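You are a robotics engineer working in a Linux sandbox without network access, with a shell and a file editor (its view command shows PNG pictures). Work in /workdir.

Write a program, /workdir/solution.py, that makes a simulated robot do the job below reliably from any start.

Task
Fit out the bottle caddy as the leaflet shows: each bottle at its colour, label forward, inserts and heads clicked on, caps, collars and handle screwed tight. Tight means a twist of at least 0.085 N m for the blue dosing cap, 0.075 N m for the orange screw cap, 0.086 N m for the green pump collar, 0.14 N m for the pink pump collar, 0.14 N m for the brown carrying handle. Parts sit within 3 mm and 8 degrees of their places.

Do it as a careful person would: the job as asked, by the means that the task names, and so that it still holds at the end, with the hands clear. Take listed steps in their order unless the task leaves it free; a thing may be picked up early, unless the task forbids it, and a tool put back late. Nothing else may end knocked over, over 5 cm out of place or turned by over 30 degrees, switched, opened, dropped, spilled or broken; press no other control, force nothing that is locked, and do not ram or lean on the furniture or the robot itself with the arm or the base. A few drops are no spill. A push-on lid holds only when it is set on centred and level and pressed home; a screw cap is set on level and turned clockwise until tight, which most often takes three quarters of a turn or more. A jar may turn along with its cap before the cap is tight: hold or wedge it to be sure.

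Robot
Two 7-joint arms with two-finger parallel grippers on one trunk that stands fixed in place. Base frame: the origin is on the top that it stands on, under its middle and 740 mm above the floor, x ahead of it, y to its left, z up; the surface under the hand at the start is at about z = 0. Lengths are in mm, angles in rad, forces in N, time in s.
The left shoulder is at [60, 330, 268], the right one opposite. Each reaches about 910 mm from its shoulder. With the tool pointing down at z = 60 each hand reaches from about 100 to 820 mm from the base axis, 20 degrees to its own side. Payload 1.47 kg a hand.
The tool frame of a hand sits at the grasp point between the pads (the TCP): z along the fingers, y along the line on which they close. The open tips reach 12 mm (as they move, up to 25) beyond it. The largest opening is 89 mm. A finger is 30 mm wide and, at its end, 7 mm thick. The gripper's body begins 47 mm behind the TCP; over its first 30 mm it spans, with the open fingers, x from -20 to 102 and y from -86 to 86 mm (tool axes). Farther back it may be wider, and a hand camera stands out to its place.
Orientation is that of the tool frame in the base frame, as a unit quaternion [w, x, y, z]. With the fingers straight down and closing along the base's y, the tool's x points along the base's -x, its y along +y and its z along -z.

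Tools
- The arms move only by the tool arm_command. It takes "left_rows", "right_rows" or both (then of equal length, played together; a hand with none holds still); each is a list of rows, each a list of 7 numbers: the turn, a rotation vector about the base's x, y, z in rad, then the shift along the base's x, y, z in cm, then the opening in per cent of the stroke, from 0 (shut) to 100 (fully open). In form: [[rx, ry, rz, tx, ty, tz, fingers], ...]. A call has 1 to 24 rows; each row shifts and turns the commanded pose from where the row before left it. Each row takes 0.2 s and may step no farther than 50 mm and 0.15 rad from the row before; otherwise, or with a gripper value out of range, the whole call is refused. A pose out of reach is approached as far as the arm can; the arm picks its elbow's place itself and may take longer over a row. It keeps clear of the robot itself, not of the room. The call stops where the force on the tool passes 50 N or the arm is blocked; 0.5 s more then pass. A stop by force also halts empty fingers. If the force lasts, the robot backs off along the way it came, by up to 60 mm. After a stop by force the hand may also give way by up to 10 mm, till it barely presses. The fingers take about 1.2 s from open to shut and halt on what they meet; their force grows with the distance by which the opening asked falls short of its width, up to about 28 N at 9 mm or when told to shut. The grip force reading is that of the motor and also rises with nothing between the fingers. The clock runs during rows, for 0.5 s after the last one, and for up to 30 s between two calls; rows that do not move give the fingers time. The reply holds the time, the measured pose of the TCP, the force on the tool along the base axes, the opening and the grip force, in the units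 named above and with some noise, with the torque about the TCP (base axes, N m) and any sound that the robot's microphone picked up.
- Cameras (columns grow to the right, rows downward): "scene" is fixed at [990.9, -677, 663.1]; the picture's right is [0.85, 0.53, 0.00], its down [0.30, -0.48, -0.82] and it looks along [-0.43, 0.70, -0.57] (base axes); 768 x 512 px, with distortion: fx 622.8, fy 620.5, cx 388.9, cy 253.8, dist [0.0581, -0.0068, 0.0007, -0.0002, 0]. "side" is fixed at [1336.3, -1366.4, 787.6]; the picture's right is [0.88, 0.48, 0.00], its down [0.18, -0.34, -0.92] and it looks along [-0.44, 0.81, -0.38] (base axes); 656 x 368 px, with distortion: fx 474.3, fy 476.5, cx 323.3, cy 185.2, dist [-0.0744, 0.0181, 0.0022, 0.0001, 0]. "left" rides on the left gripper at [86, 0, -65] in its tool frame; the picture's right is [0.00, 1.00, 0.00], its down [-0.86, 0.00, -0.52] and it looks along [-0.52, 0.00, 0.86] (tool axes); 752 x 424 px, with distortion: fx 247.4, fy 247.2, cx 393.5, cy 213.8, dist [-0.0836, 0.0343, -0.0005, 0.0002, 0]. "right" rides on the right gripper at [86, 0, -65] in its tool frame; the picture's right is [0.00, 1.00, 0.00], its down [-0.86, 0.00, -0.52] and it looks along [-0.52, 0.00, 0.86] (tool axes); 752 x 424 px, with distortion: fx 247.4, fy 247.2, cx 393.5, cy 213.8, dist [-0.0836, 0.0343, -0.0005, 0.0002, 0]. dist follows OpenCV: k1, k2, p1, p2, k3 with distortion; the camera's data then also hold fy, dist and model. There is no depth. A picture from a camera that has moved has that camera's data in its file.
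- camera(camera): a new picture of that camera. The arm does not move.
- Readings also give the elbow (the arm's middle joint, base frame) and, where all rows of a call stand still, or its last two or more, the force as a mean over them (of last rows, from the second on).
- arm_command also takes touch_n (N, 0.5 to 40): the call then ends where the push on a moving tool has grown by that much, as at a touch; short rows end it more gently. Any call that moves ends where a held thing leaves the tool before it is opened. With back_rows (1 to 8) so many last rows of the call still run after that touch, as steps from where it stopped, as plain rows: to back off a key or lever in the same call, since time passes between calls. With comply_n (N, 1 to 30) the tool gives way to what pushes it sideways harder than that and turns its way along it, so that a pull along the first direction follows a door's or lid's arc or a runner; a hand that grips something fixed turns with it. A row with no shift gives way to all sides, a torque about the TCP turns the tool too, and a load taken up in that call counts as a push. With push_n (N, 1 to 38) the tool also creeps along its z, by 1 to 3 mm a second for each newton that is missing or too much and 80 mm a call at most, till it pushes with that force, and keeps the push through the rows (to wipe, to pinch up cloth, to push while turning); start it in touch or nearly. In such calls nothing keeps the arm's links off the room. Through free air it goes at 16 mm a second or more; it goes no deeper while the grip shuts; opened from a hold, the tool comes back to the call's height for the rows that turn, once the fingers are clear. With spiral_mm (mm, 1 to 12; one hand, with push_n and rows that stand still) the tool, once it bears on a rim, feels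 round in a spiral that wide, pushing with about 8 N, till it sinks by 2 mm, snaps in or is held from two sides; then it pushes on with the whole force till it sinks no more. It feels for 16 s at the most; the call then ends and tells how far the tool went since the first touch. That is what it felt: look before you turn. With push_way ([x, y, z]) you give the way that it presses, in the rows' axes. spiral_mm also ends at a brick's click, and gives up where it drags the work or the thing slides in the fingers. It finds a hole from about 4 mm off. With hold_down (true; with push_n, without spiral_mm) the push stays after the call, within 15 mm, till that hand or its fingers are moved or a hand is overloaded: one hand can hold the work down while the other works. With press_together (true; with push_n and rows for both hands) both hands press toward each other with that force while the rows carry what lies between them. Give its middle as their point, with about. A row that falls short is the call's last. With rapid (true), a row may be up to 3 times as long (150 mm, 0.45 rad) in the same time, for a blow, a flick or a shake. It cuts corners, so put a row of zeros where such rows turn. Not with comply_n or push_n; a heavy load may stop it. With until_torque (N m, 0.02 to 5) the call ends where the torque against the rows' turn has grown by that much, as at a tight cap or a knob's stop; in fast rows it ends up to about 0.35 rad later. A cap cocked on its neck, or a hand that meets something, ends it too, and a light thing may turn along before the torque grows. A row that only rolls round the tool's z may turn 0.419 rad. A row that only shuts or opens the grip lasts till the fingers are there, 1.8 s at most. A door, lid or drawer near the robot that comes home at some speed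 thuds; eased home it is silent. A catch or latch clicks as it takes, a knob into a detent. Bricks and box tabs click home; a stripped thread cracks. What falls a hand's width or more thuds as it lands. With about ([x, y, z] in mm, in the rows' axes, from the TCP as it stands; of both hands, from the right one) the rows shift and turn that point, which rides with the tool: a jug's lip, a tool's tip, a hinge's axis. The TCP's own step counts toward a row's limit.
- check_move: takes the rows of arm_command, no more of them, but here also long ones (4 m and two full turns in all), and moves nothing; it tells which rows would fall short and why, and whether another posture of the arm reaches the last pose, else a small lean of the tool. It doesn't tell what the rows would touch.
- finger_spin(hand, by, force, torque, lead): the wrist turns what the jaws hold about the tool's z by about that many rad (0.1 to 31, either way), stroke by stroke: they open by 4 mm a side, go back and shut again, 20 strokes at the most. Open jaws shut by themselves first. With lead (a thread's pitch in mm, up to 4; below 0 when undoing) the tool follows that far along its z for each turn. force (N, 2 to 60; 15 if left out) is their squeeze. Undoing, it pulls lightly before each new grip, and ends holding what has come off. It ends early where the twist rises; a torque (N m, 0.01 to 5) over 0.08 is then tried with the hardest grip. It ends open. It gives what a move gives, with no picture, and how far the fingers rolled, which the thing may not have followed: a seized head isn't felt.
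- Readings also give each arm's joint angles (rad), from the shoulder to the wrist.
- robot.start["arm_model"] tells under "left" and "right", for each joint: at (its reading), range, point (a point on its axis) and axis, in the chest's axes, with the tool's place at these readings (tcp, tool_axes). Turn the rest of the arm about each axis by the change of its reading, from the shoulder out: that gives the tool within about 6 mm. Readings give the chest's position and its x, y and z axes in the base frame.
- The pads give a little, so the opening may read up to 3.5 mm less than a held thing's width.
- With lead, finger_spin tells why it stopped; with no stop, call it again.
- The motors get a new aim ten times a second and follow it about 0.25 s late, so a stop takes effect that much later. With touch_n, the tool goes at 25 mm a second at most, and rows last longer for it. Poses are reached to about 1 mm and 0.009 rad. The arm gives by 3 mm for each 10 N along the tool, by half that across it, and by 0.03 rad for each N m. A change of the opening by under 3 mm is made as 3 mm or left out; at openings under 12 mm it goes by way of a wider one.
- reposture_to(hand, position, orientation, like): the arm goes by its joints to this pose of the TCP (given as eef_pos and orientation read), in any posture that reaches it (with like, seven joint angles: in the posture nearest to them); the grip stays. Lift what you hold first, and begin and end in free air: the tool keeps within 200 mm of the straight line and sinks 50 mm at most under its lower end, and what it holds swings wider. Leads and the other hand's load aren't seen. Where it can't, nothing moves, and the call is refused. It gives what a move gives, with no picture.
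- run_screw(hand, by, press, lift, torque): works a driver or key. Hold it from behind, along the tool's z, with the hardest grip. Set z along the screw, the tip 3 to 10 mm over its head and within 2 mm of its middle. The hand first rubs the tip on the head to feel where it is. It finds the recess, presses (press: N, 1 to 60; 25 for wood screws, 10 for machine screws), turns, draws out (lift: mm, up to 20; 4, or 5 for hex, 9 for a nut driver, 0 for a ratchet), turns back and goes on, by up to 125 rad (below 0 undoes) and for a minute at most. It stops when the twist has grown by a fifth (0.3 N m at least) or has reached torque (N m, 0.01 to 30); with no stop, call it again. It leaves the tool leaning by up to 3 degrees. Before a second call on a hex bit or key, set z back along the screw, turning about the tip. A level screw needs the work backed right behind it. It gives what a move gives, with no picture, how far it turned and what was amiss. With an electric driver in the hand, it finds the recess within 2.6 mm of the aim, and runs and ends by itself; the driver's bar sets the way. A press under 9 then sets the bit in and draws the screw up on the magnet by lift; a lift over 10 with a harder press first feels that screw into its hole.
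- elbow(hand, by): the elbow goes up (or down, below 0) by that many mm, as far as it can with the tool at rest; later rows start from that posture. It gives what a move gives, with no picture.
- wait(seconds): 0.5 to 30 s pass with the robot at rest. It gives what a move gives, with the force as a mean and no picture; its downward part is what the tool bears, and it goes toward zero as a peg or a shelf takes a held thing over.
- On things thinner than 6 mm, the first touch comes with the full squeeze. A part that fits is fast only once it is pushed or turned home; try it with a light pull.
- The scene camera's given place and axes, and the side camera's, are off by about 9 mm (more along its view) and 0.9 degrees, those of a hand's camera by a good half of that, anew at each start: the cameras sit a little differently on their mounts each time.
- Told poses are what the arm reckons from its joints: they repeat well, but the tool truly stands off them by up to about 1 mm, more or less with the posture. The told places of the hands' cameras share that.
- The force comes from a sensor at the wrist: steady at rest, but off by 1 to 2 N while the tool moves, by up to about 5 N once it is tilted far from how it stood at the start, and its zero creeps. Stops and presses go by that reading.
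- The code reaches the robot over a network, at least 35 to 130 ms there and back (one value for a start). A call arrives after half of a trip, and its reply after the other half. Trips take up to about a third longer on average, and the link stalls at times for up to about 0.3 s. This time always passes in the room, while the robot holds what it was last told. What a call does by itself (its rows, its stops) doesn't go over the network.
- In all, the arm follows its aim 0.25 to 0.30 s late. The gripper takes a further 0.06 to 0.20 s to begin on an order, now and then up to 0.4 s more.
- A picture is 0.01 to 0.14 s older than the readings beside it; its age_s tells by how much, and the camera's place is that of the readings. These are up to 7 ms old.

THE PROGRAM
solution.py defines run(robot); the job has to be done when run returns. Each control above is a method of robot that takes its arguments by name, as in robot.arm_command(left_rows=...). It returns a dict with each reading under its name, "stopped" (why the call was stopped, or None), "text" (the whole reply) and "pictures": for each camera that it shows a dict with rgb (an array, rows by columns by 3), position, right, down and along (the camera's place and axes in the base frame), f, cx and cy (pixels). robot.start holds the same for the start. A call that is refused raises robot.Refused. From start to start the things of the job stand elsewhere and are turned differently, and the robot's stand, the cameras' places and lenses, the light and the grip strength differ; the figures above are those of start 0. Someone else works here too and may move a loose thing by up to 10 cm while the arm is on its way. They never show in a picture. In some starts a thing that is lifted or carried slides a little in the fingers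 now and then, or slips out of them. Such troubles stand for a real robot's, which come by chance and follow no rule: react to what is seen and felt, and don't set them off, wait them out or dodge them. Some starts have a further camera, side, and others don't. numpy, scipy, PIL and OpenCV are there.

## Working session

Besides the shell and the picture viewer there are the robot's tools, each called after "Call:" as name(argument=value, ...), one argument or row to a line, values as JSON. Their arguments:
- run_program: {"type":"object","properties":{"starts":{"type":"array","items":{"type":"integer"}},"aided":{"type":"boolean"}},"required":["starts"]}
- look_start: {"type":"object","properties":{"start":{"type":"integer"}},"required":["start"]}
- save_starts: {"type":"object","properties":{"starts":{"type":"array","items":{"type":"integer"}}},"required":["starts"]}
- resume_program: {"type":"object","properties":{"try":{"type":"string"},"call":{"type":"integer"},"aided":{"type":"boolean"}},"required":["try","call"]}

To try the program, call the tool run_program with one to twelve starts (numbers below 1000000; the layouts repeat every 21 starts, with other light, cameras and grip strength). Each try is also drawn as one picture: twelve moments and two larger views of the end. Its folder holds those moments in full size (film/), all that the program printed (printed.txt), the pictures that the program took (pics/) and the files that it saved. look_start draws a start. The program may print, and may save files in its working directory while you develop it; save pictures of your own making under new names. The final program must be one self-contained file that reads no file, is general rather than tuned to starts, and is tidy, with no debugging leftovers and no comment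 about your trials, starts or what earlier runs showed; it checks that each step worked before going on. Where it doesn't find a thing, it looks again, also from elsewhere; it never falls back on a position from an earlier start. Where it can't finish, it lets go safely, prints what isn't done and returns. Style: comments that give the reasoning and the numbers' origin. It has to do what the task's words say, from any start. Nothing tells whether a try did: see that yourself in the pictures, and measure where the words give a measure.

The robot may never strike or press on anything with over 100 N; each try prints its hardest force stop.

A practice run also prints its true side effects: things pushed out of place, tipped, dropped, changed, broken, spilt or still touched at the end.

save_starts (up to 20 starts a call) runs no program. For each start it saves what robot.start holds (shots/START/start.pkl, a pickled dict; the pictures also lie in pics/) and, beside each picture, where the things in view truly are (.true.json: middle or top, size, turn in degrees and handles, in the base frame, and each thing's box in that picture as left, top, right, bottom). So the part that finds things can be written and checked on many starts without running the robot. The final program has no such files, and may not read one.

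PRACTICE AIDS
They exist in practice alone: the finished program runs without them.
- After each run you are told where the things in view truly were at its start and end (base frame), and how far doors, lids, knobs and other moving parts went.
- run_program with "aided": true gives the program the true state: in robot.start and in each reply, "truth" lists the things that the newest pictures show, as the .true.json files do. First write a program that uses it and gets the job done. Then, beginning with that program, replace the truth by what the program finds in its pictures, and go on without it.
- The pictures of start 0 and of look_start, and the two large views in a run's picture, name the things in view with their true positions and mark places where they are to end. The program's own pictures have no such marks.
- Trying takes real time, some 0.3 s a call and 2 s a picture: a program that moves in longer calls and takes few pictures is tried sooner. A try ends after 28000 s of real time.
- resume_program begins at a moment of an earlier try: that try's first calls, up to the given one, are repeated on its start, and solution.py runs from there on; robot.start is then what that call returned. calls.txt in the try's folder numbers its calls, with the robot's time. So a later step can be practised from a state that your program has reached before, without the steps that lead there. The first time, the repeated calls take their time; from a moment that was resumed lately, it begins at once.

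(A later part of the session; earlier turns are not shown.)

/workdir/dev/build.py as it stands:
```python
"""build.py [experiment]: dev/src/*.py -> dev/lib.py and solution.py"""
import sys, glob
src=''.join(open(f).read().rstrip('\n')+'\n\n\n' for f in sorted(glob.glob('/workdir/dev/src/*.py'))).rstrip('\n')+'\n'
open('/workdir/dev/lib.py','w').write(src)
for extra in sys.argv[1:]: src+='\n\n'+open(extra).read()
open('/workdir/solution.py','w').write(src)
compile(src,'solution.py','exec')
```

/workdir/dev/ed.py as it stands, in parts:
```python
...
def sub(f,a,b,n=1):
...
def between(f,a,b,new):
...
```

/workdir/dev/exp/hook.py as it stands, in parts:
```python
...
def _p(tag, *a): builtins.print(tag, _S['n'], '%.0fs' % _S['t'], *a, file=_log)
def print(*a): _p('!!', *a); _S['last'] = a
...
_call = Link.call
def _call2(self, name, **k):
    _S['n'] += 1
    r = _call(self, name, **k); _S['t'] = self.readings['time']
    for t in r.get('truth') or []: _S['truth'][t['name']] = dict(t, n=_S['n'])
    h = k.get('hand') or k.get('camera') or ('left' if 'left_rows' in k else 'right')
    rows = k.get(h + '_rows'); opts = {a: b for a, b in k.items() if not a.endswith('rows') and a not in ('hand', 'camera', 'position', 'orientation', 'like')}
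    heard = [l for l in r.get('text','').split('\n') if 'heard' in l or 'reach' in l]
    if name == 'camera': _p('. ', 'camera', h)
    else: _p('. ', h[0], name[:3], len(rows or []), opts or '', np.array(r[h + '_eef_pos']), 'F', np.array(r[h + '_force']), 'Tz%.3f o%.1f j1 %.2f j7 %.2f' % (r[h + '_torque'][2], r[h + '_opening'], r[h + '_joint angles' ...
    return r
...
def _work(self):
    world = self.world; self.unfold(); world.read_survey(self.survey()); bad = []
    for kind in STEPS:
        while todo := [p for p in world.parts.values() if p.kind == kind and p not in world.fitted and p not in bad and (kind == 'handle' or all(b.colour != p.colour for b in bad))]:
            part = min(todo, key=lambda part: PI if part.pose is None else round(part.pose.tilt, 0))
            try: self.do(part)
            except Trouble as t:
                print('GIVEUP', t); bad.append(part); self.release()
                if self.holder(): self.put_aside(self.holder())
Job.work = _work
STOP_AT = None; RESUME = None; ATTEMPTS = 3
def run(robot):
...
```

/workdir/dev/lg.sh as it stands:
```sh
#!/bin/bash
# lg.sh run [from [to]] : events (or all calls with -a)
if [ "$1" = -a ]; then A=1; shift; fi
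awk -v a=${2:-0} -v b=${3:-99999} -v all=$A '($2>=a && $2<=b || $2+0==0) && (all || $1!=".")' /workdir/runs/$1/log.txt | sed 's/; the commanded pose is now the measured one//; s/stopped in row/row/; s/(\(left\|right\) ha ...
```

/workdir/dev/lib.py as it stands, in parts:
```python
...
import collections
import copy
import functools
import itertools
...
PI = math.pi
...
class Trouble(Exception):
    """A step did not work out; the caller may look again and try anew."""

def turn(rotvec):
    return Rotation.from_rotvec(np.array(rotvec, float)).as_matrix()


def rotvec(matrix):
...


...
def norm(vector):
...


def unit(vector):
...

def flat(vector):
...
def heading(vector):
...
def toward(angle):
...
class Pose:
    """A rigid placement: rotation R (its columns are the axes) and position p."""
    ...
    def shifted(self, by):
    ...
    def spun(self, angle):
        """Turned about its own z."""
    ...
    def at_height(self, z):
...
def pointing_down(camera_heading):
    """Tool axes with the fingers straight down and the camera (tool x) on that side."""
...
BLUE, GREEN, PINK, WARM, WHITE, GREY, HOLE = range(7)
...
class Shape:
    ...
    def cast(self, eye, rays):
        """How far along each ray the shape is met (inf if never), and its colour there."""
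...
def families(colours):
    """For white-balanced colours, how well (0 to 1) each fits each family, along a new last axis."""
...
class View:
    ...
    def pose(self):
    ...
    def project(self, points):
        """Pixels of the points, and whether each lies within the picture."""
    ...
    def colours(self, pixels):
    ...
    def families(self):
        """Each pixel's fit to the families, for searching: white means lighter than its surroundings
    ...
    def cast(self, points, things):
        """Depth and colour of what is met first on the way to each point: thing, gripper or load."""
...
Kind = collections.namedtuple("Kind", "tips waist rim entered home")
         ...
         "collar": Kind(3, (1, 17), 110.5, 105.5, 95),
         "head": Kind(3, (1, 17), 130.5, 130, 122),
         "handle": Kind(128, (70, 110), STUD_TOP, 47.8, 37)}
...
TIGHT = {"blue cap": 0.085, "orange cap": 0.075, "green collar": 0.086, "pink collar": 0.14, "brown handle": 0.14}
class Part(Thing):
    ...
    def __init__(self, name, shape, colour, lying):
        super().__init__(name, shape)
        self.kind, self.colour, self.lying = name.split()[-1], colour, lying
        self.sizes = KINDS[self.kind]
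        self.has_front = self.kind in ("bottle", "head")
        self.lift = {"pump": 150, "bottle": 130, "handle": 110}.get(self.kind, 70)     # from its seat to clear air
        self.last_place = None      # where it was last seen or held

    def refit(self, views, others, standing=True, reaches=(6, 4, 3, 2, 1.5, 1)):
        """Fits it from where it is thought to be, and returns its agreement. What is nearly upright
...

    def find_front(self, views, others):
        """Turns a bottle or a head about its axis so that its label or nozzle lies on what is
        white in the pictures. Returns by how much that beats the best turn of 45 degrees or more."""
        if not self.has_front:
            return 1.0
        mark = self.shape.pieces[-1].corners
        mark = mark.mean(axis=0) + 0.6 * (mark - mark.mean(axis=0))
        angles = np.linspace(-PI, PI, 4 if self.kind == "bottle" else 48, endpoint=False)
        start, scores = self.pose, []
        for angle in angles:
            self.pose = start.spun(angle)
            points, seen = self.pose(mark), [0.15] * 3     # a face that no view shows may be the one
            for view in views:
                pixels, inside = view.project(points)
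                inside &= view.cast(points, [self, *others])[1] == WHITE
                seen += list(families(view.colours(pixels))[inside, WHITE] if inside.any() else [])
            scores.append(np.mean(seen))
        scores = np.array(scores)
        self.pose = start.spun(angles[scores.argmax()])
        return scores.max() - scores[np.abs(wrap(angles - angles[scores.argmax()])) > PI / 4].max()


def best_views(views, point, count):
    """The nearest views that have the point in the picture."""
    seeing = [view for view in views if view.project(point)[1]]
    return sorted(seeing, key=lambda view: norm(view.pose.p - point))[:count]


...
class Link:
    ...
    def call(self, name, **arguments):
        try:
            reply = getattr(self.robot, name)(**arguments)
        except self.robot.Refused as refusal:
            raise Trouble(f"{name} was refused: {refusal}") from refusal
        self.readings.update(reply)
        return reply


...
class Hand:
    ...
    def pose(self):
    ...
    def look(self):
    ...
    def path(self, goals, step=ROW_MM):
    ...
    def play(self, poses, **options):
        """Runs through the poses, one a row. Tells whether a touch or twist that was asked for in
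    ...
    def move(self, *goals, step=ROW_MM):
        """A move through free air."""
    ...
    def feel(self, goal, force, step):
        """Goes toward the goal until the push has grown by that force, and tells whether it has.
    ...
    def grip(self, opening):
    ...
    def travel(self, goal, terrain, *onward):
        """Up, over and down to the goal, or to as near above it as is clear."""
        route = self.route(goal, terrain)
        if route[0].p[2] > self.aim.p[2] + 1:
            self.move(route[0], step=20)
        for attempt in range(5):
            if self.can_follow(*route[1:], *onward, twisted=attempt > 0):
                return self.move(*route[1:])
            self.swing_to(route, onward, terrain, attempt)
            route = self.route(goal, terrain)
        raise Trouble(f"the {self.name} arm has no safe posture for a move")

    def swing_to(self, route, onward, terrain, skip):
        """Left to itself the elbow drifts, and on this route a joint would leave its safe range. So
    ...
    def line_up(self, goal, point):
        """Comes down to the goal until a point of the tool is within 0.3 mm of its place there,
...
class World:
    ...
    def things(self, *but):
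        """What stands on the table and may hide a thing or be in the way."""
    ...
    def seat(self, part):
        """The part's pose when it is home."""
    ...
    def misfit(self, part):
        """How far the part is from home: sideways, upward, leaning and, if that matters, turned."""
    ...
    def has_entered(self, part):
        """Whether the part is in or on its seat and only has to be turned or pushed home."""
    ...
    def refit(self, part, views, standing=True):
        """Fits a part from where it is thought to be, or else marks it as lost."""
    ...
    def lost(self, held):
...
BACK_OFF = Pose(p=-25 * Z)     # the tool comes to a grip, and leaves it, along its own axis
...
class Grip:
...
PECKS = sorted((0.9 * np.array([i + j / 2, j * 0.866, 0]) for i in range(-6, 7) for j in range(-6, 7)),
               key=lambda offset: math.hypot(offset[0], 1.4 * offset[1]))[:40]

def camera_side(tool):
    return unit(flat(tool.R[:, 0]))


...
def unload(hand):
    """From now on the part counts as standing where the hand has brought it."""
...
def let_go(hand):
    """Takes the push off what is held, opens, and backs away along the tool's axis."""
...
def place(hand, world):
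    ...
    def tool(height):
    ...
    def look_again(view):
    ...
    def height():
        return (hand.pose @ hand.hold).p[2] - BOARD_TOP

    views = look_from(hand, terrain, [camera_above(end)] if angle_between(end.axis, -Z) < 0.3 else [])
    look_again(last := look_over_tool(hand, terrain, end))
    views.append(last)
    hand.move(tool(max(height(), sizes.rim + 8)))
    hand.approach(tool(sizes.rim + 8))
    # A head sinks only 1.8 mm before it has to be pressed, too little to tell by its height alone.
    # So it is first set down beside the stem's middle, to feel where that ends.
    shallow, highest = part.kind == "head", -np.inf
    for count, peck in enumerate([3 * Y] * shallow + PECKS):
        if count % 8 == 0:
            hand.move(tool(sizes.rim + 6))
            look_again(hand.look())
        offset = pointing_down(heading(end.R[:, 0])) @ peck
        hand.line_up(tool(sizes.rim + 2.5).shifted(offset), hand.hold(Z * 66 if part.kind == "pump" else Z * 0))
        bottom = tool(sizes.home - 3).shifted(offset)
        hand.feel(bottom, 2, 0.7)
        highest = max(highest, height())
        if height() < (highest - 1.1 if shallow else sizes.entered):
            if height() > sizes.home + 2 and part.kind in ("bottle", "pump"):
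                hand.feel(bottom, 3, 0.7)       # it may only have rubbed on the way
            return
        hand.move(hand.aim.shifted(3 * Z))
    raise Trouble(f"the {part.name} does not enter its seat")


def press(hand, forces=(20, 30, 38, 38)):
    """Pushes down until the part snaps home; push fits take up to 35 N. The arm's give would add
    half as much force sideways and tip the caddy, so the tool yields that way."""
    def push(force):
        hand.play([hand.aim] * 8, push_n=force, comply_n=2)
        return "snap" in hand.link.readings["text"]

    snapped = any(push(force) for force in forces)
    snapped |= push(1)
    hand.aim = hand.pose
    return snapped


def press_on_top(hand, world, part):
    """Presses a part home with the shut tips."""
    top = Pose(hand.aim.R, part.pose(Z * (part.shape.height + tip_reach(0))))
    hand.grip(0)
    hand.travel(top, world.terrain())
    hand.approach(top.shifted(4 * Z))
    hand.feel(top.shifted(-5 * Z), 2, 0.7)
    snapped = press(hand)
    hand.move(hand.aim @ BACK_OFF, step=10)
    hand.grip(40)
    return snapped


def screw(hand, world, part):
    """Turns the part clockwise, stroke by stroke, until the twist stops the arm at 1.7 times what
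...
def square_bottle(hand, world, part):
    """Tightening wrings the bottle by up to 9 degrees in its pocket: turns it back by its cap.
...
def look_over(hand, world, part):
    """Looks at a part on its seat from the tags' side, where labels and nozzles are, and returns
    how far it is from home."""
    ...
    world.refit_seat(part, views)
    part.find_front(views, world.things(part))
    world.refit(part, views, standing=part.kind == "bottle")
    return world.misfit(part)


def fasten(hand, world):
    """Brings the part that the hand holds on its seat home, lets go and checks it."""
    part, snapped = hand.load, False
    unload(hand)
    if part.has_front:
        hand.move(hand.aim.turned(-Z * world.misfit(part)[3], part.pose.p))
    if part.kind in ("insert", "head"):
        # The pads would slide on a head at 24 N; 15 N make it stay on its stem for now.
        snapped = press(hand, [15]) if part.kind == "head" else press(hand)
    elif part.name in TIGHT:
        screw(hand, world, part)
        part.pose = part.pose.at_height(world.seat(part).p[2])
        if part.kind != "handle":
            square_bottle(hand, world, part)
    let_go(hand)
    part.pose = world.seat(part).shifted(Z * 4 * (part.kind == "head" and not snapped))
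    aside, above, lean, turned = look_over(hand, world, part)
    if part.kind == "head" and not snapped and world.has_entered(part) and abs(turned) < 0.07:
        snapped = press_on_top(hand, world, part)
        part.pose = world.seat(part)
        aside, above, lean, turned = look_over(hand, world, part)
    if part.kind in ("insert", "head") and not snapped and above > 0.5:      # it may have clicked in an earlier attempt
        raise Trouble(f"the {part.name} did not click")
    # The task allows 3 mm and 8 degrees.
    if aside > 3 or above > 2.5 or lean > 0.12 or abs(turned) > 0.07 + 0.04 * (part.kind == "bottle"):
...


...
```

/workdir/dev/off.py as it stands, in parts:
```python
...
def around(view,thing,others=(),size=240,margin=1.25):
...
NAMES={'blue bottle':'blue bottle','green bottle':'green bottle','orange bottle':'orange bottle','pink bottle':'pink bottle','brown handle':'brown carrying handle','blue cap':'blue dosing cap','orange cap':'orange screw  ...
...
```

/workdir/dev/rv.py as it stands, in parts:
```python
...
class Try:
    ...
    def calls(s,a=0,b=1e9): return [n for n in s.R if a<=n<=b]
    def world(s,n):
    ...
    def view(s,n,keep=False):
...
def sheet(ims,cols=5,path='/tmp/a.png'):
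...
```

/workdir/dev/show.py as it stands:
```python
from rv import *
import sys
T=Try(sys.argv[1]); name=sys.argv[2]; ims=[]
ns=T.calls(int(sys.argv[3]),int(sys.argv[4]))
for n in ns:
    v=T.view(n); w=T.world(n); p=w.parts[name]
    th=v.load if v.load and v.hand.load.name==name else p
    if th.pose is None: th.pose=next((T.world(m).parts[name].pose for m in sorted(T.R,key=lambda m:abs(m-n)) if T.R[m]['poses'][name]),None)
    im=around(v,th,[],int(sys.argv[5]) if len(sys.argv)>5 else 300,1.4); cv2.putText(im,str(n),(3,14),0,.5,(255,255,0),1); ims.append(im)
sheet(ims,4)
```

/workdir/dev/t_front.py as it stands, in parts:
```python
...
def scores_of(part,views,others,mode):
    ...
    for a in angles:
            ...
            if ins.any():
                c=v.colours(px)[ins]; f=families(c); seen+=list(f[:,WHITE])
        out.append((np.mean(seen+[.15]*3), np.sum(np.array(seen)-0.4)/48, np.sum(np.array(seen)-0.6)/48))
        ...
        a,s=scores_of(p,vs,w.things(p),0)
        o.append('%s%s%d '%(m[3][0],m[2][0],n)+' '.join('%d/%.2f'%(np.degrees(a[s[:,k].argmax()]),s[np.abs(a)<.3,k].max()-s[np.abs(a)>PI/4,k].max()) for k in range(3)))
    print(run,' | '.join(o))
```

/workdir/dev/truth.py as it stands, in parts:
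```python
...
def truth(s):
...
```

```bash
cd /workdir/dev; grep "head" ../runs/030_start5/log.txt | grep -v "^\." | head -5 | cut -c1-150; sed -i "s/r'< (\\\\d+) \\\\S+ (search/r'<\\\\s+(\\\\d+) \\\\S+ (search/" t_front.py; grep -n "re.match" t_front.py; python t_front.py
```

```text
<  62 85s search pink head board 0.57 [471.5 213.7 7.2] t3.7 y14.7 err[-0.2 -0.1 -0.7] t4/0 y105/105 age0
<  62 85s search green head board 0.59 [612.7 240.2 7.3] t1.8 y164.6 err[-0.8 -0.6 -1.0] t2/0 y-105/-103 age0
## 853 1177s pink head cpu 98
>  853 1177s examine pink head
<  865 1195s search pink head board 0.65 [471.5 213.5 7.4] t4.2 y14.7 err[-0.3 -0.1 -0.4] t4/0 y105/105 age0
17:        m=re.match(r'<\s+(\d+) \S+ (search|look_over \w+) (\w+ head)',l)
029_start6 ps744 0/0.72 0/2.23 0/2.27 | pl803 0/0.09 0/0.88 0/0.74 | gs817 0/0.79 0/2.15 0/2.14 | gl873 -7/0.15 -7/0.94 -7/0.74
030_start0 ps871 0/0.55 0/1.95 0/1.94 | pl925 0/0.00 0/0.04 0/0.04 | gs937 0/0.44 0/1.16 0/1.18 | gs997 7/0.54 7/1.42 7/1.44 | gl1118 0/0.03 0/1.14 0/0.81
030_start12 gs945 -7/0.60 -7/1.65 -7/1.63 | gl1041 -90/-0.49 -90/-1.41 -90/-1.47 | gs1065 0/0.26 0/0.67 0/0.70 | gs1174 -7/0.59 0/1.44 -7/1.35 | gs1189 0/0.69 0/1.27 0/1.51 | gs1232 0/0.68 0/1.81 0/1.84 | gl1315 90/-0.54 82/-1.47 82/-1.55
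030_start13 gs745 7/0.61 7/1.57 7/1.60 | gs894 7/0.66 7/1.70 7/1.73 | gl1014 0/0.21 0/0.81 0/0.71 | gl1034 0/0.24 0/0.84 0/0.70
030_start3 ps936 0/0.60 0/1.85 0/1.95 | pl986 0/0.10 0/0.53 0/0.50 | gs1002 0/0.70 0/1.82 0/1.87 | gl1133 0/0.09 0/0.44 0/0.34 | gs1231 0/0.64 0/1.67 0/1.70
030_start4 ps794 0/0.58 0/2.06 0/2.00 | pl852 0/0.07 0/0.55 0/0.55 | gs869 0/0.56 0/1.40 0/1.45 | gs1371 0/0.57 0/1.48 0/1.54
030_start5 ps865 0/0.81 0/2.83 0/2.79 | pl918 0/0.07 0/0.96 0/0.63 | gs932 0/0.85 0/2.27 0/2.28 | gl987 7/0.12 7/0.89 7/0.60 | gl1004 112/-0.03 7/0.52 7/0.22 | gs1029 0/0.41 0/1.07 0/1.09 | gl1062 135/-0.30 82/-0.53 82/-0.64 | gs1086 0/0.50 0/1.27 0/1.30 | gl1119 135/-0.31 82/-0.35 104/-0.51
030_start7 ps879 0/0.73 0/2.56 0/2.49 | pl932 0/0.08 0/0.50 0/0.47
030_start8 ps756 0/0.48 0/1.75 0/1.74 | pl810 0/0.02 0/0.10 0/0.10 | gs822 0/0.61 0/1.56 0/1.61 | gl886 0/0.07 0/0.66 0/0.54
```

```bash
cd /workdir/dev; sed -i 's/seen+=list(f\[:,WHITE\])/seen+=list(f[:,WHITE]*(1-f[:,part.colour]))/' t_front.py; sed -i 's/for k in range(3)))/for k in (1,)))/' t_front.py; python t_front.py
```

```text
029_start6 ps744 0/2.41 | pl803 0/1.12 | gs817 0/2.20 | gl873 0/1.21
030_start0 ps871 0/2.27 | pl925 0/0.28 | gs937 0/1.55 | gs997 7/1.60 | gl1118 0/1.30
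030_start12 gs945 -7/1.72 | gl1041 -90/-1.45 | gs1065 0/0.66 | gs1174 0/1.53 | gs1189 0/1.48 | gs1232 0/1.85 | gl1315 82/-1.53
030_start13 gs745 0/1.71 | gs894 0/1.75 | gl1014 0/0.79 | gl1034 0/0.85
030_start3 ps936 0/1.86 | pl986 0/0.60 | gs1002 0/1.97 | gl1133 0/0.63 | gs1231 0/1.87
030_start4 ps794 0/2.07 | pl852 0/0.71 | gs869 0/1.49 | gs1371 0/1.71
030_start5 ps865 0/3.14 | pl918 0/0.97 | gs932 0/2.30 | gl987 7/0.93 | gl1004 7/0.58 | gs1029 0/1.11 | gl1062 97/-0.48 | gs1086 0/1.54 | gl1119 104/-0.42
030_start7 ps879 0/2.56 | pl932 0/0.83
030_start8 ps756 0/2.15 | pl810 0/0.20 | gs822 0/1.68 | gl886 0/0.80
```

```bash
cd /workdir/dev; W=140 bash lg.sh 030_start12 1028 1066 | grep -v "refit_caddy\|refit_bottle"; W=140 bash lg.sh -a 030_start12 1025 1031 | grep -v "arm 1 \["; W=140 bash lg.sh 030_start5 1040 1063 | grep -v "refit_caddy\|refit_bottle"; python - <<'E'
from rv import *
ims=[]
for run,ns in (('030_start12',(1035,1038,1041)),('030_start5',(1056,1059,1062))):
    T=Try(run)
    for n in ns:
        n=min(T.R,key=lambda m:abs(m-n)); v=T.view(n); p=T.world(n).parts['green head']; ims.append(around(v,p,[],200,1.4))
sheet(ims,6)
E
```

```text
< 1041 1445s refit green head 0.61 nv3 [423.1 -112.3 138.3] t1.4 y-72.1 err[-0.4 -1.0 -1.0] t1/4 y18/95
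< 1041 1445s look_over left green head 1.4 8.3 lean 1.4 turn -73.7 err[-0.4 -1.0 -1.0] t1/4 y18/95
!! 1041 1445s green head: the green head did not click
> 1041 1445s recover green head
> 1041 1445s review
> 1053 1462s examine green head
< 1065 1476s search green head board 0.75 [423.7 -112.4 138.2] t4.8 y5.8 err[0.5 0.5 -1.0] t5/4 y96/95
< 1065 1476s best_plan green head right lean 5>0 width 16 open 30 cpu 113
. 1025 1429s l arm 20 {'touch_n': 2} [422.8 -113.0 163.8] F [0.1 -0.7 1.3] Tz0.020 o15.9 j1 1.68 j7 1.08 row 10 : TOUCH; the commanded pose 
> 1026 1430s press left
. 1027 1432s l arm 8 {'push_n': 15, 'comply_n': 2} [423.4 -113.3 162.5] F [-1.8 0.1 14.5] Tz0.020 o15.9 j1 1.68 j7 1.07 
. 1028 1434s l arm 8 {'push_n': 1, 'comply_n': 2} [422.0 -111.8 163.7] F [-0.5 -1.0 1.6] Tz0.010 o15.9 j1 1.68 j7 1.07 
. 1031 1438s l arm 3 [421.4 -111.6 188.9] F [-0.5 -0.6 1.0] Tz0.010 o26.1 j1 1.69 j7 1.10 
< 1043 1415s refit green head 0.76 nv3 [424.3 -119.8 128.2] t0.0 y-3.3 err[-0.2 1.2 -2.1] t0/1 y87/89
< 1046 1418s follow_load right 0.56>0.58 d[0.0 0.0 0.2] r[-0.0 0.1 0.2] err[-1.1 0.9 -2.1] t0/1 y88/89
> 1047 1418s press right
< 1062 1434s refit green head 0.56 nv3 [423.4 -119.6 128.6] t4.3 y129.0 err[-2.9 2.6 -1.6] t4/0 y-141/91
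< 1062 1434s look_over right green head 0.3 -1.4 lean 4.3 turn 128.9 err[-2.9 2.6 -1.6] t4/0 y-141/91
!! 1062 1434s green head: the green head is not home
> 1062 1434s recover green head
> 1062 1434s review
```

View /tmp/a.png

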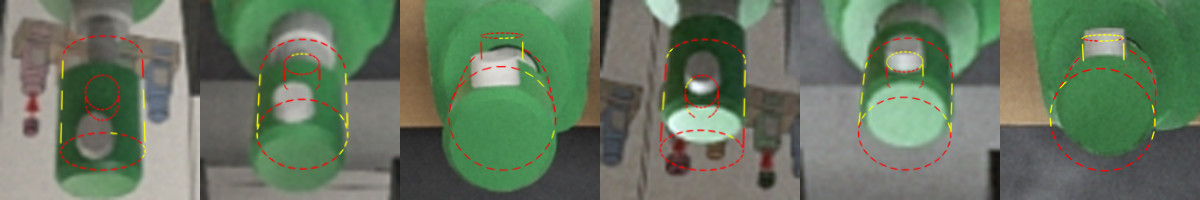

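```bash
cd /workdir/dev; f(){ awk -v a=$2 -v b=$3 '$2>=a && $2<=b && (/touch_n.: 2/ || /push_n/ || /^!!/ || /look_over/ || /follow_load/)' ../runs/$1/log.txt | sed 's/; the commanded.*was//; s/stopped in row.*asked/T/; s/the commanded.*//; s/Tz.* j7 [-0-9.]*//; s/ arm [0-9]* / /; s/{.touch_n.: 2}//; s/, .comply_n.: 2//; s/^\. *//; s/[0-9]*s [lr] //; s/r\[.*\] err/err/' | cut -c1-110; }; f 030_start12 1066 1330 | awk 'NR<14 || /push|!!|look_over/'; echo; f 030_start3 1080 1140; echo; f 030_start0 1054 1120; echo;  f 030_start13 894 1040 | tail -14
```

```text
<  1085 1498s follow_load right 0.56>0.72 d[0.1 0.1 -0.4] err[-0.6 0.6 -1.8] t0/4 y95/95 age0
<  1092 1504s follow_load right 0.81>0.82 d[0.0 -0.0 0.0] err[-0.1 -0.1 -2.4] t0/4 y91/92 age0
<  1097 1508s follow_load right 0.80>0.81 d[0.1 0.0 0.2] err[0.2 0.2 -1.6] t0/4 y91/92 age0
1099  [424.4 -116.2 166.6] F [-0.2 -0.3 0.8]  T; 
1102  [424.4 -112.8 166.1] F [-0.5 -0.4 0.8]  T; 
1108  [423.9 -112.3 165.6] F [-0.7 -0.5 0.6]  T; 
1113  [425.2 -112.6 166.4] F [-0.6 -0.4 0.8]  T; 
1116  [424.2 -113.9 165.8] F [-0.8 -0.5 0.7]  T; 
1120  [424.0 -113.0 166.1] F [-0.6 -0.3 0.5]  T; 
1126  [424.6 -113.6 166.3] F [-0.7 -0.4 0.7]  T; 
1132  [424.4 -112.2 166.2] F [-0.8 -0.6 0.8]  T; 
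<  1136 1567s follow_load right 0.80>0.80 d[0.0 -0.0 0.1] err[-0.5 0.2 -1.7] t0/4 y91/92 age0
1141  [423.5 -113.6 165.6] F [-0.3 -0.3 0.9]  T; 
1148 {'push_n': 15} [424.3 -111.8 164.7] F [-2.9 -2.9 14.9]  
1149 {'push_n': 1} [421.7 -113.5 164.7] F [-0.3 -0.3 0.4]  
!! 1162 1602s green head: the green head is not where it was
1301 {'push_n': 15} [423.5 -114.2 164.7] F [-2.3 1.6 14.8]  
1302 {'push_n': 1} [421.7 -112.2 165.4] F [-0.4 -0.2 0.9]  
<  1315 1809s look_over left green head 2.8 8.6 lean 5.7 turn 93.9 err[-1.1 1.1 -0.7] t6/9 y-174/90 age0
!! 1315 1809s green head: the green head did not click
!! 1315 1809s GIVEUP the green head could not be fitted

1080  [421.7 -28.4 164.8] F [0.0 0.4 0.2]  T; 
1086  [421.7 -29.5 164.6] F [-0.9 0.3 0.3]  T; 
1090  [419.2 -29.1 164.6] F [-0.4 0.4 0.7]  T; 
1093  [419.2 -30.2 165.0] F [-0.5 0.8 0.9]  T; 
1099  [421.6 -29.2 165.0] F [-0.3 0.6 0.6]  T; 
1102  [418.8 -30.0 164.5] F [-0.4 0.7 0.7]  T; 
1108  [420.1 -27.7 164.6] F [-0.5 0.8 -0.1]  T; 
1111  [420.8 -30.5 164.9] F [-0.7 0.7 0.0]  T; 
<  1115 1559s follow_load left 0.57>0.62 d[-0.1 0.0 -0.2] err[-0.8 1.0 -1.3] t0/0 y90/90 age0
1117  [420.1 -27.0 164.6] F [-0.7 0.8 -0.1]  T; 
1119 {'push_n': 15} [420.8 -29.0 162.0] F [-2.9 2.1 13.8]  
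1120 {'push_n': 1} [418.6 -26.4 163.0] F [-0.3 0.3 1.5]  
<  1133 1583s look_over left green head 1.2 5.1 lean 3.1 turn 1.4 err[0.6 0.6 -0.1] t3/2 y91/91 age0
1137  [419.6 -30.5 177.8] F [-0.3 0.5 0.6]  T; 
1138 {'push_n': 20} [420.2 -35.8 175.6] F [-1.6 -0.5 19.1]  
1139 {'push_n': 30} [420.9 -37.2 175.0] F [-2.1 0.7 30.0]  
1140 {'push_n': 38} [420.6 -37.3 174.7] F [-2.2 0.2 36.8]  

1054  [410.1 112.0 166.7] F [0.0 -0.4 0.7]  T; 
1059  [410.0 110.2 166.6] F [-0.1 -0.3 0.4]  T; 
1062  [411.0 111.5 166.5] F [-0.3 -0.2 0.8]  T; 
<  1066 1509s follow_load left 0.74>0.74 d[-0.0 0.0 0.1] err[0.0 -0.5 -1.2] t0/0 y-107/-107 age0
1071  [409.4 109.8 167.1] F [0.0 0.1 0.1]  T; 
1076  [409.8 111.9 166.8] F [0.0 -0.4 -0.3]  T; 
1079  [411.9 109.9 167.9] F [0.1 -0.3 0.6]  T; 
1082  [412.6 110.8 167.6] F [-0.1 0.1 0.2]  T; 
1088  [408.3 111.1 167.0] F [-0.3 -0.1 -0.4]  T; 
1091  [412.8 110.8 167.8] F [-0.1 -0.2 0.3]  T; 
1096  [410.1 108.9 167.9] F [0.2 -0.4 0.4]  T; 
1102  [411.0 112.2 166.4] F [-0.1 -0.1 0.5]  T; 
1104 {'push_n': 15} [411.2 111.1 159.8] F [-3.7 2.2 15.5]   heard: snap
1105 {'push_n': 1} [408.2 113.4 159.9] F [0.3 -0.9 0.8]  
<  1118 1588s look_over left green head 1.9 -0.5 lean 3.1 turn -2.2 err[-0.2 -0.9 -0.8] t3/2 y-109/-107 age0

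986  [423.4 -21.1 164.1] F [0.0 -0.6 0.0]  T; 
989  [426.8 -19.2 163.7] F [0.1 -0.7 -0.5]  T; 
992  [423.7 -20.4 164.6] F [0.1 -0.4 0.0]  T; 
998  [424.7 -18.6 163.3] F [0.0 -0.5 -0.9]  T; 
1000 {'push_n': 15} [425.8 -20.2 160.9] F [-2.3 0.8 15.3]  
1001 {'push_n': 1} [423.9 -17.9 161.3] F [0.1 -0.6 0.3]  
<  1014 1437s look_over left green head 1.2 4.9 lean 4.2 turn -2.8 err[-0.3 1.0 -1.3] t4/1 y87/87 age0
1018  [422.0 -19.7 177.7] F [-0.2 -0.3 0.3]  T; 
1019 {'push_n': 20} [423.4 -23.5 176.1] F [-2.2 -1.4 19.2]  
1020 {'push_n': 30} [423.6 -25.1 175.5] F [-2.1 -0.3 29.8]  
1021 {'push_n': 38} [422.9 -25.2 174.6] F [-1.5 -0.4 37.0]  
1022 {'push_n': 38} [422.6 -25.3 174.5] F [-1.3 -0.3 37.7]  
1023 {'push_n': 1} [416.9 -18.2 172.8] F [0.6 -1.0 1.9]   heard: snap
<  1034 1465s look_over left green head 1.5 -0.6 lean 3.5 turn -3.2 err[-0.6 0.2 -0.8] t3/1 y87/87 age0
```

```bash
cd /workdir/dev; python - <<'E'
from rv import *
ims=[]
for run,name,a,b in (('030_start7','green head',933,960),('030_start12','pink head',780,842)):
    T=Try(run); ns=T.calls(a,b); print(ns)
    for n in ns[:6]:
        v=T.view(n); t=v.truth.get(NAMES[name]); 
        if not t: continue
        c,_=v.project(np.array(t['centre'])); r=int(26*247/norm(v.pose.p-t['centre']))
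        im=cv2.getRectSubPix(v.rgb,(2*r,2*r),tuple(map(float,c))); im=cv2.resize(im,(220,220),interpolation=cv2.INTER_CUBIC)[...,::-1]
        im=np.clip(im*1.5,0,255).astype(np.uint8).copy(); cv2.putText(im,str(n),(3,14),0,.5,(255,255,0),1); ims.append(im)
sheet(ims,6)
E
```

```text
[935, 940, 943, 948, 951, 954, 957]
[796, 803, 806, 809, 812, 817, 822, 827, 830, 833, 836, 841]
```

View /tmp/a.png

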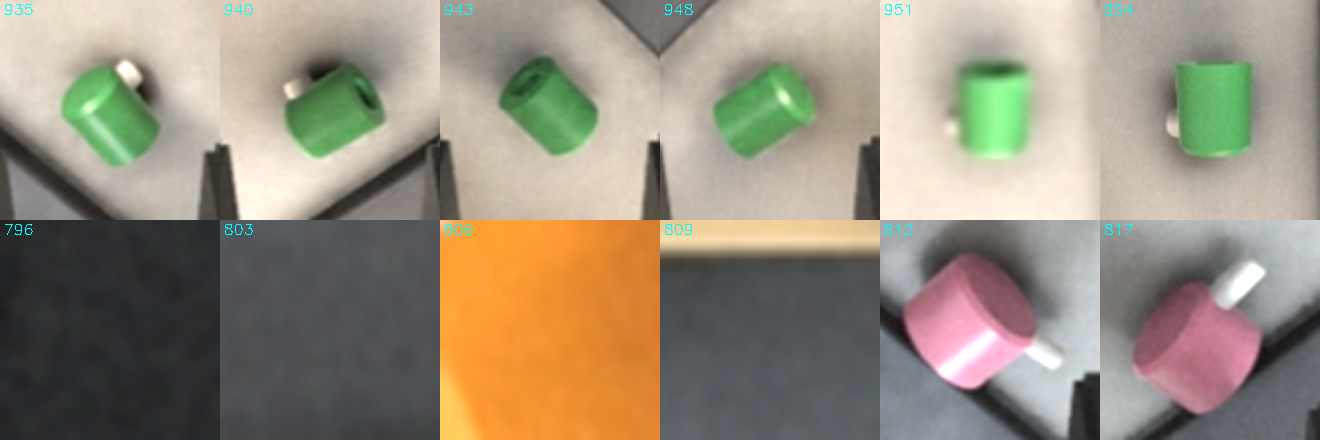

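```bash
cd /workdir/dev; W=150 bash lg.sh -a 030_start0 937 970 | grep -v "arm 1 \[\|camera" ; grep -n "^95[67]\b" ../runs/030_start0/calls.txt | cut -c1-400; sed -n 957,958p ../runs/030_start0/calls.txt | cut -c1-400
```

```text
< 937 1339s search green head board 0.60 [635.1 335.6 7.0] t1.7 y166.1 err[-0.2 -0.1 -1.3] t2/0 y-104/-105
< 937 1339s best_plan green head left lean 2>0 width 16 open 30 cpu 111
> 937 1339s pick green head
. 938 1347s l arm 19 [635.2 336.2 204.6] F [-0.1 0.4 -0.1] Tz0.000 o30.0 j1 0.76 j7 -0.57 
. 941 1350s l arm 7 [567.5 352.8 52.1] F [-0.2 0.1 -0.6] Tz0.010 o30.0 j1 0.81 j7 -0.74 
. 944 1352s l arm 3 [636.9 335.9 69.6] F [0.4 -0.3 0.3] Tz0.000 o30.0 j1 0.68 j7 -0.66 
< 946 1353s refit green head 0.63 nv2 [635.0 335.6 6.5] t0.0 y166.2 err[-0.5 -0.0 -1.8] t0/0 y-104/-105
. 948 1355s l arm 1 {'touch_n': 6} [635.1 336.0 59.3] F [0.2 0.4 0.1] Tz0.000 o29.6 j1 0.69 j7 -0.68 
. 949 1356s l arm 2 {'touch_n': 6} [634.9 336.4 33.7] F [0.2 0.2 -0.5] Tz0.010 o30.0 j1 0.67 j7 -0.70 
< 951 1357s refit green head 0.60 nv3 [634.9 335.6 6.5] t0.0 y166.0 err[-0.5 -0.0 -1.8] t0/0 y-104/-105
< 954 1359s follow_load left 0.34>0.35 d[-0.0 -0.0 0.5] r[0.0 -0.7 0.0] err[-0.6 -0.0 -1.8] t0/0 y-104/-105
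> 954 1359s place left
. 955 1360s l arm 2 [635.2 335.6 56.1] F [0.3 -0.3 -0.4] Tz-0.010 o16.0 j1 0.68 j7 -0.68 
. 956 1363s l arm 11 [474.9 204.2 240.0] F [0.1 0.3 -0.2] Tz0.000 o16.0 j1 2.14 j7 -0.20 
!! 957 1363s green head: reposture_to was refused: it found no way there; nothing moved
> 957 1363s recover green head
> 957 1363s review
. 958 1366s l arm 7 [468.0 216.1 257.1] F [0.1 0.0 0.0] Tz0.000 o16.0 j1 2.01 j7 0.44 
!! 959 1366s green head: reposture_to was refused: it found no way there; nothing moved
> 959 1366s recover green head
> 959 1366s put_aside left
> 959 1366s set_down left
. 960 1368s l arm 10 [569.7 338.7 55.1] F [0.2 -0.1 -0.1] Tz0.010 o16.0 j1 0.85 j7 -0.38 
< 962 1369s follow_load left 0.45>0.48 d[-0.2 -0.0 -0.2] r[-0.0 -1.3 -0.0] err[-0.0 -0.2 -1.9] t0/0 y-85/-86
. 964 1371s l arm 1 {'touch_n': 6} [569.4 338.1 42.6] F [0.5 0.2 0.2] Tz0.000 o16.0 j1 0.83 j7 -0.40 
. 965 1375s l arm 15 {'touch_n': 2} [569.3 337.8 34.1] F [0.2 -0.1 0.2] Tz0.000 o16.0 j1 0.81 j7 -0.41 row 15 : TOUCH; the commanded pose now lies on 
. 968 1378s l arm 3 [569.2 338.0 58.7] F [-0.2 0.1 -0.7] Tz-0.010 o26.0 j1 0.85 j7 -0.37 
> 968 1378s review
956:956 1363.4 s arm_command
957:957 1365.6 s arm_command
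957 1365.6 s arm_command
958 1368.3 s arm_command
```

```bash
cd /workdir/dev; cat ed.py; python - <<'E'
from ed import *
between('50','def press(hand, forces','def press_on_top','''def press(hand, most):
    """Pushes down, step by step, until a snap is heard or the push has reached the most; tells
    whether it snapped. Under a push the arm gives outward half as far as upward, which would cock
    the part, so the aim is drawn back by as much as the tool has moved or pushes sideways."""
    start, zero = hand.pose.p, hand.force
    outward = unit(flat(start - hand.shoulder))

    def snaps(poses):
        hand.play(poses)
        return "snap" in hand.link.readings["text"]

    snapped = False
    for _ in range(30):
        push = hand.force - zero
        if snapped or push[2] > most or start[2] - hand.pose.p[2] > 12:
            break
        drift = flat(hand.pose.p - start) - flat(push) / 3      # sideways the arm resists with 3 N a millimetre
        snapped = snaps([hand.aim.shifted(-1.5 * Z - 0.5 * outward - 0.6 * drift)])
    # A part that has jammed comes free when the push wanders a little.
    snapped = snapped or snaps([hand.aim.shifted(radius * toward(k)) for k, radius in enumerate([1] + [2] * 12 + [0])])
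    return snaps(hand.path([hand.pose], 3)) or snapped


''')
sub('50','''    snapped = press(hand)
    hand.move(hand.aim @ BACK_OFF, step=10)
    hand.grip(40)
    return snapped
''','''    part.clicked = press(hand, HARDEST_PUSH)
    hand.move(hand.aim @ BACK_OFF, step=10)
    hand.grip(40)
''')
between('50','    # A head sinks only 1.8','    raise Trouble(f"the {part.name} does not enter','''    for count, peck in enumerate(PECKS):
        if count % 8 == 0:
            hand.move(tool(sizes.rim + 6))
            look_again(hand.look())
        offset = pointing_down(heading(end.R[:, 0])) @ peck
        hand.line_up(tool(sizes.rim + 2.5).shifted(offset), hand.hold(Z * 66 if part.kind == "pump" else Z * 0))
        bottom = tool(sizes.home - 3).shifted(offset)
        hand.feel(bottom, 2, 0.7)
        if part.kind == "head":
            # Its socket is tight from the mouth on, so only a push tells. The pads slide at 24 N.
            first = height()
            part.clicked = press(hand, 18)
            if part.clicked or height() < first - 2:
                return
        elif height() < sizes.entered:
            if height() > sizes.home + 2 and part.kind in ("bottle", "pump"):
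                hand.feel(bottom, 3, 0.7)       # it may only have rubbed on the way
            return
        hand.move(hand.aim.shifted(3 * Z))
''')
sub('50','''    part.find_front(views, world.things(part))
    world.refit(part, views, standing=part.kind == "bottle")
''','''    world.refit(part, views, standing=part.kind == "bottle")
    if part.find_front(views, world.things(part), trust=0.3):
        world.refit(part, views, standing=part.kind == "bottle")
''')
between('50','def fasten(hand, world):','    # The task allows 3 mm','''def fasten(hand, world):
    """Brings the part that the hand holds on its seat home, lets go and checks it."""
    part = hand.load
    unload(hand)
    if part.has_front:
        hand.move(hand.aim.turned(-Z * world.misfit(part)[3], part.pose.p))
    if part.kind == "insert":
        part.clicked = press(hand, HARDEST_PUSH)
    elif part.name in TIGHT:
        screw(hand, world, part)
        part.pose = part.pose.at_height(world.seat(part).p[2])
        if part.kind != "handle":
            square_bottle(hand, world, part)
    let_go(hand)
    part.pose = world.seat(part).shifted(Z * 4 * (part.kind == "head" and not part.clicked))
    aside, above, lean, turned = look_over(hand, world, part)
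    if part.kind == "head" and not part.clicked and world.has_entered(part) and abs(turned) < 0.07:
        press_on_top(hand, world, part)
        part.pose = world.seat(part)
        aside, above, lean, turned = look_over(hand, world, part)
    if part.kind in ("insert", "head") and not part.clicked and above > 0.5:      # the microphone may miss it
        raise Trouble(f"the {part.name} did not click")
''')
sub('50','''def camera_side(tool):''','''HARDEST_PUSH = 40.0      # push fits take up to 35 N, and the arm stops at 50


def camera_side(tool):''')
sub('50','''[:40]


HARDEST''','''[:40]
HARDEST''')
sub('26','''        self.last_place = None      # where it was last seen or held
''','''        self.last_place = None      # where it was last seen or held
        self.clicked = False        # whether it has been heard to snap home
''')
between('26','    def find_front(self','def best_views','''    def find_front(self, views, others, trust=0.0):
        """Turns a bottle or a head about its axis so that its label or nozzle lies on what is white
        in the pictures. Its present turn gets the trust as a head start; tells whether it has lost."""
        if not self.has_front:
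            return False
        mark = self.shape.pieces[-1].corners
        mark = mark.mean(axis=0) + 0.6 * (mark - mark.mean(axis=0))
        angles = np.linspace(0, 2 * PI, 4 if self.kind == "bottle" else 48, endpoint=False)
        start, scores = self.pose, trust * (angles == 0)
        for k, angle in enumerate(angles):
            self.pose = start.spun(angle)
            points = self.pose(mark)
            for view in views:
                pixels, inside = view.project(points)
                inside &= view.cast(points, [self, *others])[1] == WHITE
                fits = families(view.colours(pixels))
                # Each point counts for or against, so a side that no view shows wins if no other does.
                scores[k] += (fits[:, WHITE] * (1 - fits[:, self.colour]) - 0.4)[inside].sum() / len(mark)
        self.pose = start.spun(angles[scores.argmax()])
        return scores.argmax() > 0


''')
sub('26','Kind(3, (1, 17), 130.5, 130, 122)','Kind(3, (1, 17), 130.5, 131.5, 122)')
sub('00','''def turn(rotvec):''','''class Refusal(Trouble):
    """The robot has turned a call down, and nothing has moved."""


def turn(rotvec):''')
sub('00','import copy\n','import contextlib\nimport copy\n')
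sub('30','raise Trouble(f"{name} was refused','raise Refusal(f"{name} was refused')
sub('30','''            self.swing_to(route, onward, terrain, attempt)
''','''            with contextlib.suppress(Refusal):
                self.swing_to(route, onward, terrain, attempt)
''')
sub('exp/hook.py',"    r = _call(self, name, **k); _S['t']","    try: r = _call(self, name, **k)\n    except Refusal as e: _S['n'] -= 1; _p('~~', str(e)[:100], np.round(k.get('like', []), 2).tolist()); raise\n    _S['t']")
sub('exp/hook.py',"if p.kind == kind and p not in","if p.kind == kind and ONLY(p) and p not in")
sub('exp/hook.py',"STOP_AT = None;","ONLY = lambda p: True\nSTOP_AT = None;")
E
grep -n "find_front" src/*.py; python - <<'E'
import sys; sys.path.insert(0,'/workdir/dev')
import subprocess; subprocess.run('cd /workdir/dev; python build.py',shell=True)
from rv import *
import re
# bottles: does the new score pick the label's side, and by what margin?
for run in ('030_start3','030_start12','030_start0'):
    T=Try(run); n0=[k for k in T.R][:16]; vs=[T.view(k) for k in n0]; nx=min(k for k in T.R if k>n0[-1]); w=T.world(nx); ref=T.view(nx); vs=[T.view(k,keep=False) for k in n0]
    for h in T.hands.values(): d=T.R[nx]['hands'][h.name]; h.mount=Pose(*d['mount']); h.balance=d['balance']
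    o=[]
    for p in w.parts.values():
        if p.has_front and p.pose is not None:
            P=p.pose; p.pose=P.spun(PI/2); p.find_front(best_views(vs,p.middle,8),w.things(p)); o.append('%s %.0f'%(p.name,np.degrees(norm(rotvec(p.pose.R@P.R.T)))))
    print(run,o)
E
```

```text
import glob
def sub(f,a,b,n=1):
    f=glob.glob(f'/workdir/dev/src/{f}*.py')[0] if f.isdigit() else f
    s=open(f).read(); assert s.count(a)>=1,(f,a); open(f,'w').write(s.replace(a,b) if n==0 else s.replace(a,b,n))
def between(f,a,b,new):
    f=glob.glob(f'/workdir/dev/src/{f}*.py')[0] if f.isdigit() else f
    s=open(f).read(); i=s.index(a); j=s.index(b,i) if b else len(s); open(f,'w').write(s[:i]+new+s[j:])
src/26_parts.py:54:            self.find_front(near, others)
src/26_parts.py:59:    def find_front(self, views, others, trust=0.0):
src/50_skills.py:266:    if part.find_front(views, world.things(part), trust=0.3):
030_start3 ['blue bottle 0', 'green bottle 0', 'orange bottle 0', 'pink bottle 0', 'pink head 0', 'green head 0']
030_start12 ['blue bottle 0', 'green bottle 0', 'orange bottle 0', 'pink bottle 0', 'pink head 0', 'green head 0']
030_start0 ['blue bottle 0', 'green bottle 0', 'orange bottle 0', 'pink bottle 0', 'pink head 0', 'green head 7']
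```

```bash
cd /workdir/dev; W=170 bash lg.sh -a 030_start7 932 985 | grep -v "arm 1 \[\|camera" | cut -c1-150; python show.py 030_start7 "green head" 954 990 200
```

```text
< 932 1310s refit_caddy True [425.2 -69.9 8.0] t0.0 y-0.2 err[0.3 0.1 -0.0] t0/0 y90/90
< 932 1310s refit_bottle pink bottle 0.58 [425.1 49.6 14.7] t0.0 y2.6 err[-0.7 0.6 -1.2] t0/0 y93/90
< 932 1310s refit pink head 0.63 nv3 [426.9 49.9 129.3] t3.2 y-0.7 err[0.5 0.5 -0.8] t3/1 y89/89
< 932 1310s look_over left pink head 1.0 -0.7 lean 3.2 turn -0.6 err[0.5 0.5 -0.8] t3/1 y89/89
## 932 1310s green head cpu 100
> 932 1310s examine green head
. 933 1316s l arm 23 [571.0 345.6 59.4] F [0.5 0.0 1.2] Tz0.010 o35.6 j1 0.27 j7 2.27 
. 937 1321s l rep 0 [569.9 345.5 78.8] F [0.2 0.1 0.8] Tz0.010 o35.6 j1 0.63 j7 0.53 
. 941 1325s l arm 12 [570.0 344.9 58.8] F [0.5 -0.5 0.8] Tz0.000 o35.6 j1 0.34 j7 -0.96 
. 945 1330s l rep 0 [570.5 345.4 78.9] F [0.6 -0.1 1.0] Tz0.010 o35.6 j1 0.57 j7 -2.64 
< 948 1331s search green head board 0.81 [579.5 345.2 7.0] t88.0 y-97.7 err[0.7 -2.1 -0.6] t88/90 y-93/-96
> 948 1331s free_up green head
> 948 1331s shift green head
< 948 1331s best_plan green head left lean 27>37 width 17 open 34 cpu 104
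> 948 1331s pick green head
. 949 1340s l arm 17 [570.9 345.4 205.3] F [0.4 -0.1 0.7] Tz0.010 o35.6 j1 1.03 j7 -0.41 
. 952 1342s l arm 7 [500.8 353.8 51.9] F [0.4 -0.1 1.1] Tz0.010 o35.6 j1 0.96 j7 -0.58 
. 955 1345s l arm 4 [552.4 347.4 63.6] F [0.6 0.0 1.1] Tz0.010 o35.6 j1 0.66 j7 -1.31 
< 957 1346s refit green head 0.64 nv2 [579.5 345.0 7.9] t89.9 y-95.9 err[0.7 -2.3 0.0] t90/90 y-96/-96
. 959 1348s l arm 1 {'touch_n': 6} [550.4 347.3 52.8] F [0.6 -0.1 0.8] Tz0.030 o35.6 j1 0.61 j7 -1.58 
. 960 1349s l arm 2 {'touch_n': 6} [562.8 346.0 30.2] F [0.1 -0.1 0.7] Tz0.050 o35.6 j1 0.59 j7 -1.67 
< 962 1350s refit green head 0.63 nv3 [579.8 345.0 7.8] t92.0 y-95.1 err[1.1 -2.3 -0.4] t92/90 y-99/-96
< 965 1352s follow_load left 0.22>0.49 d[-2.1 0.8 3.0] r[0.8 0.0 -1.2] err[0.8 -1.6 -4.1] t92/90 y-97/-93
> 965 1352s set_down left
. 966 1353s l arm 2 [562.5 345.7 63.2] F [0.6 -0.3 0.8] Tz0.020 o19.2 j1 0.61 j7 -1.43 
. 967 1358s l arm 17 [560.5 255.6 57.1] F [0.2 -0.3 0.9] Tz0.040 o19.2 j1 1.44 j7 -1.72 
< 969 1358s follow_load left 0.24>0.29 d[0.0 -0.0 -0.4] r[0.0 0.6 0.0] err[1.8 5.1 -1.9] t26/24 y-158/84
!! 969 1358s green head: the green head is not seen in the fingers
> 969 1358s recover green head
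> 969 1358s review
. 970 1360s l arm 7 [536.7 247.9 229.7] F [0.4 0.2 0.3] Tz0.010 o19.2 j1 1.40 j7 -2.46 
. 973 1364s l arm 12 [594.0 238.7 229.4] F [0.3 0.1 0.5] Tz0.010 o19.2 j1 1.21 j7 -1.17 
. 977 1369s l rep 0 [601.0 296.4 250.0] F [0.3 0.0 0.6] Tz0.010 o19.2 j1 0.58 j7 0.64 
. 981 1374s l arm 12 [543.3 301.5 229.0] F [0.1 -0.3 0.6] Tz0.010 o19.2 j1 0.74 j7 2.31 
< 983 1374s refit_caddy True [424.9 -70.0 8.0] t0.0 y-0.1 err[-0.1 -0.0 -0.0] t0/0 y90/90
> 983 1374s place left
!! 983 1374s green head: the green head cannot be brought to its seat as it is held
> 983 1374s recover green head
> 983 1374s put_aside left
> 983 1374s set_down left
. 984 1380s l arm 19 [576.2 267.7 65.2] F [0.7 -0.2 0.9] Tz0.000 o19.2 j1 0.42 j7 -0.34 
```

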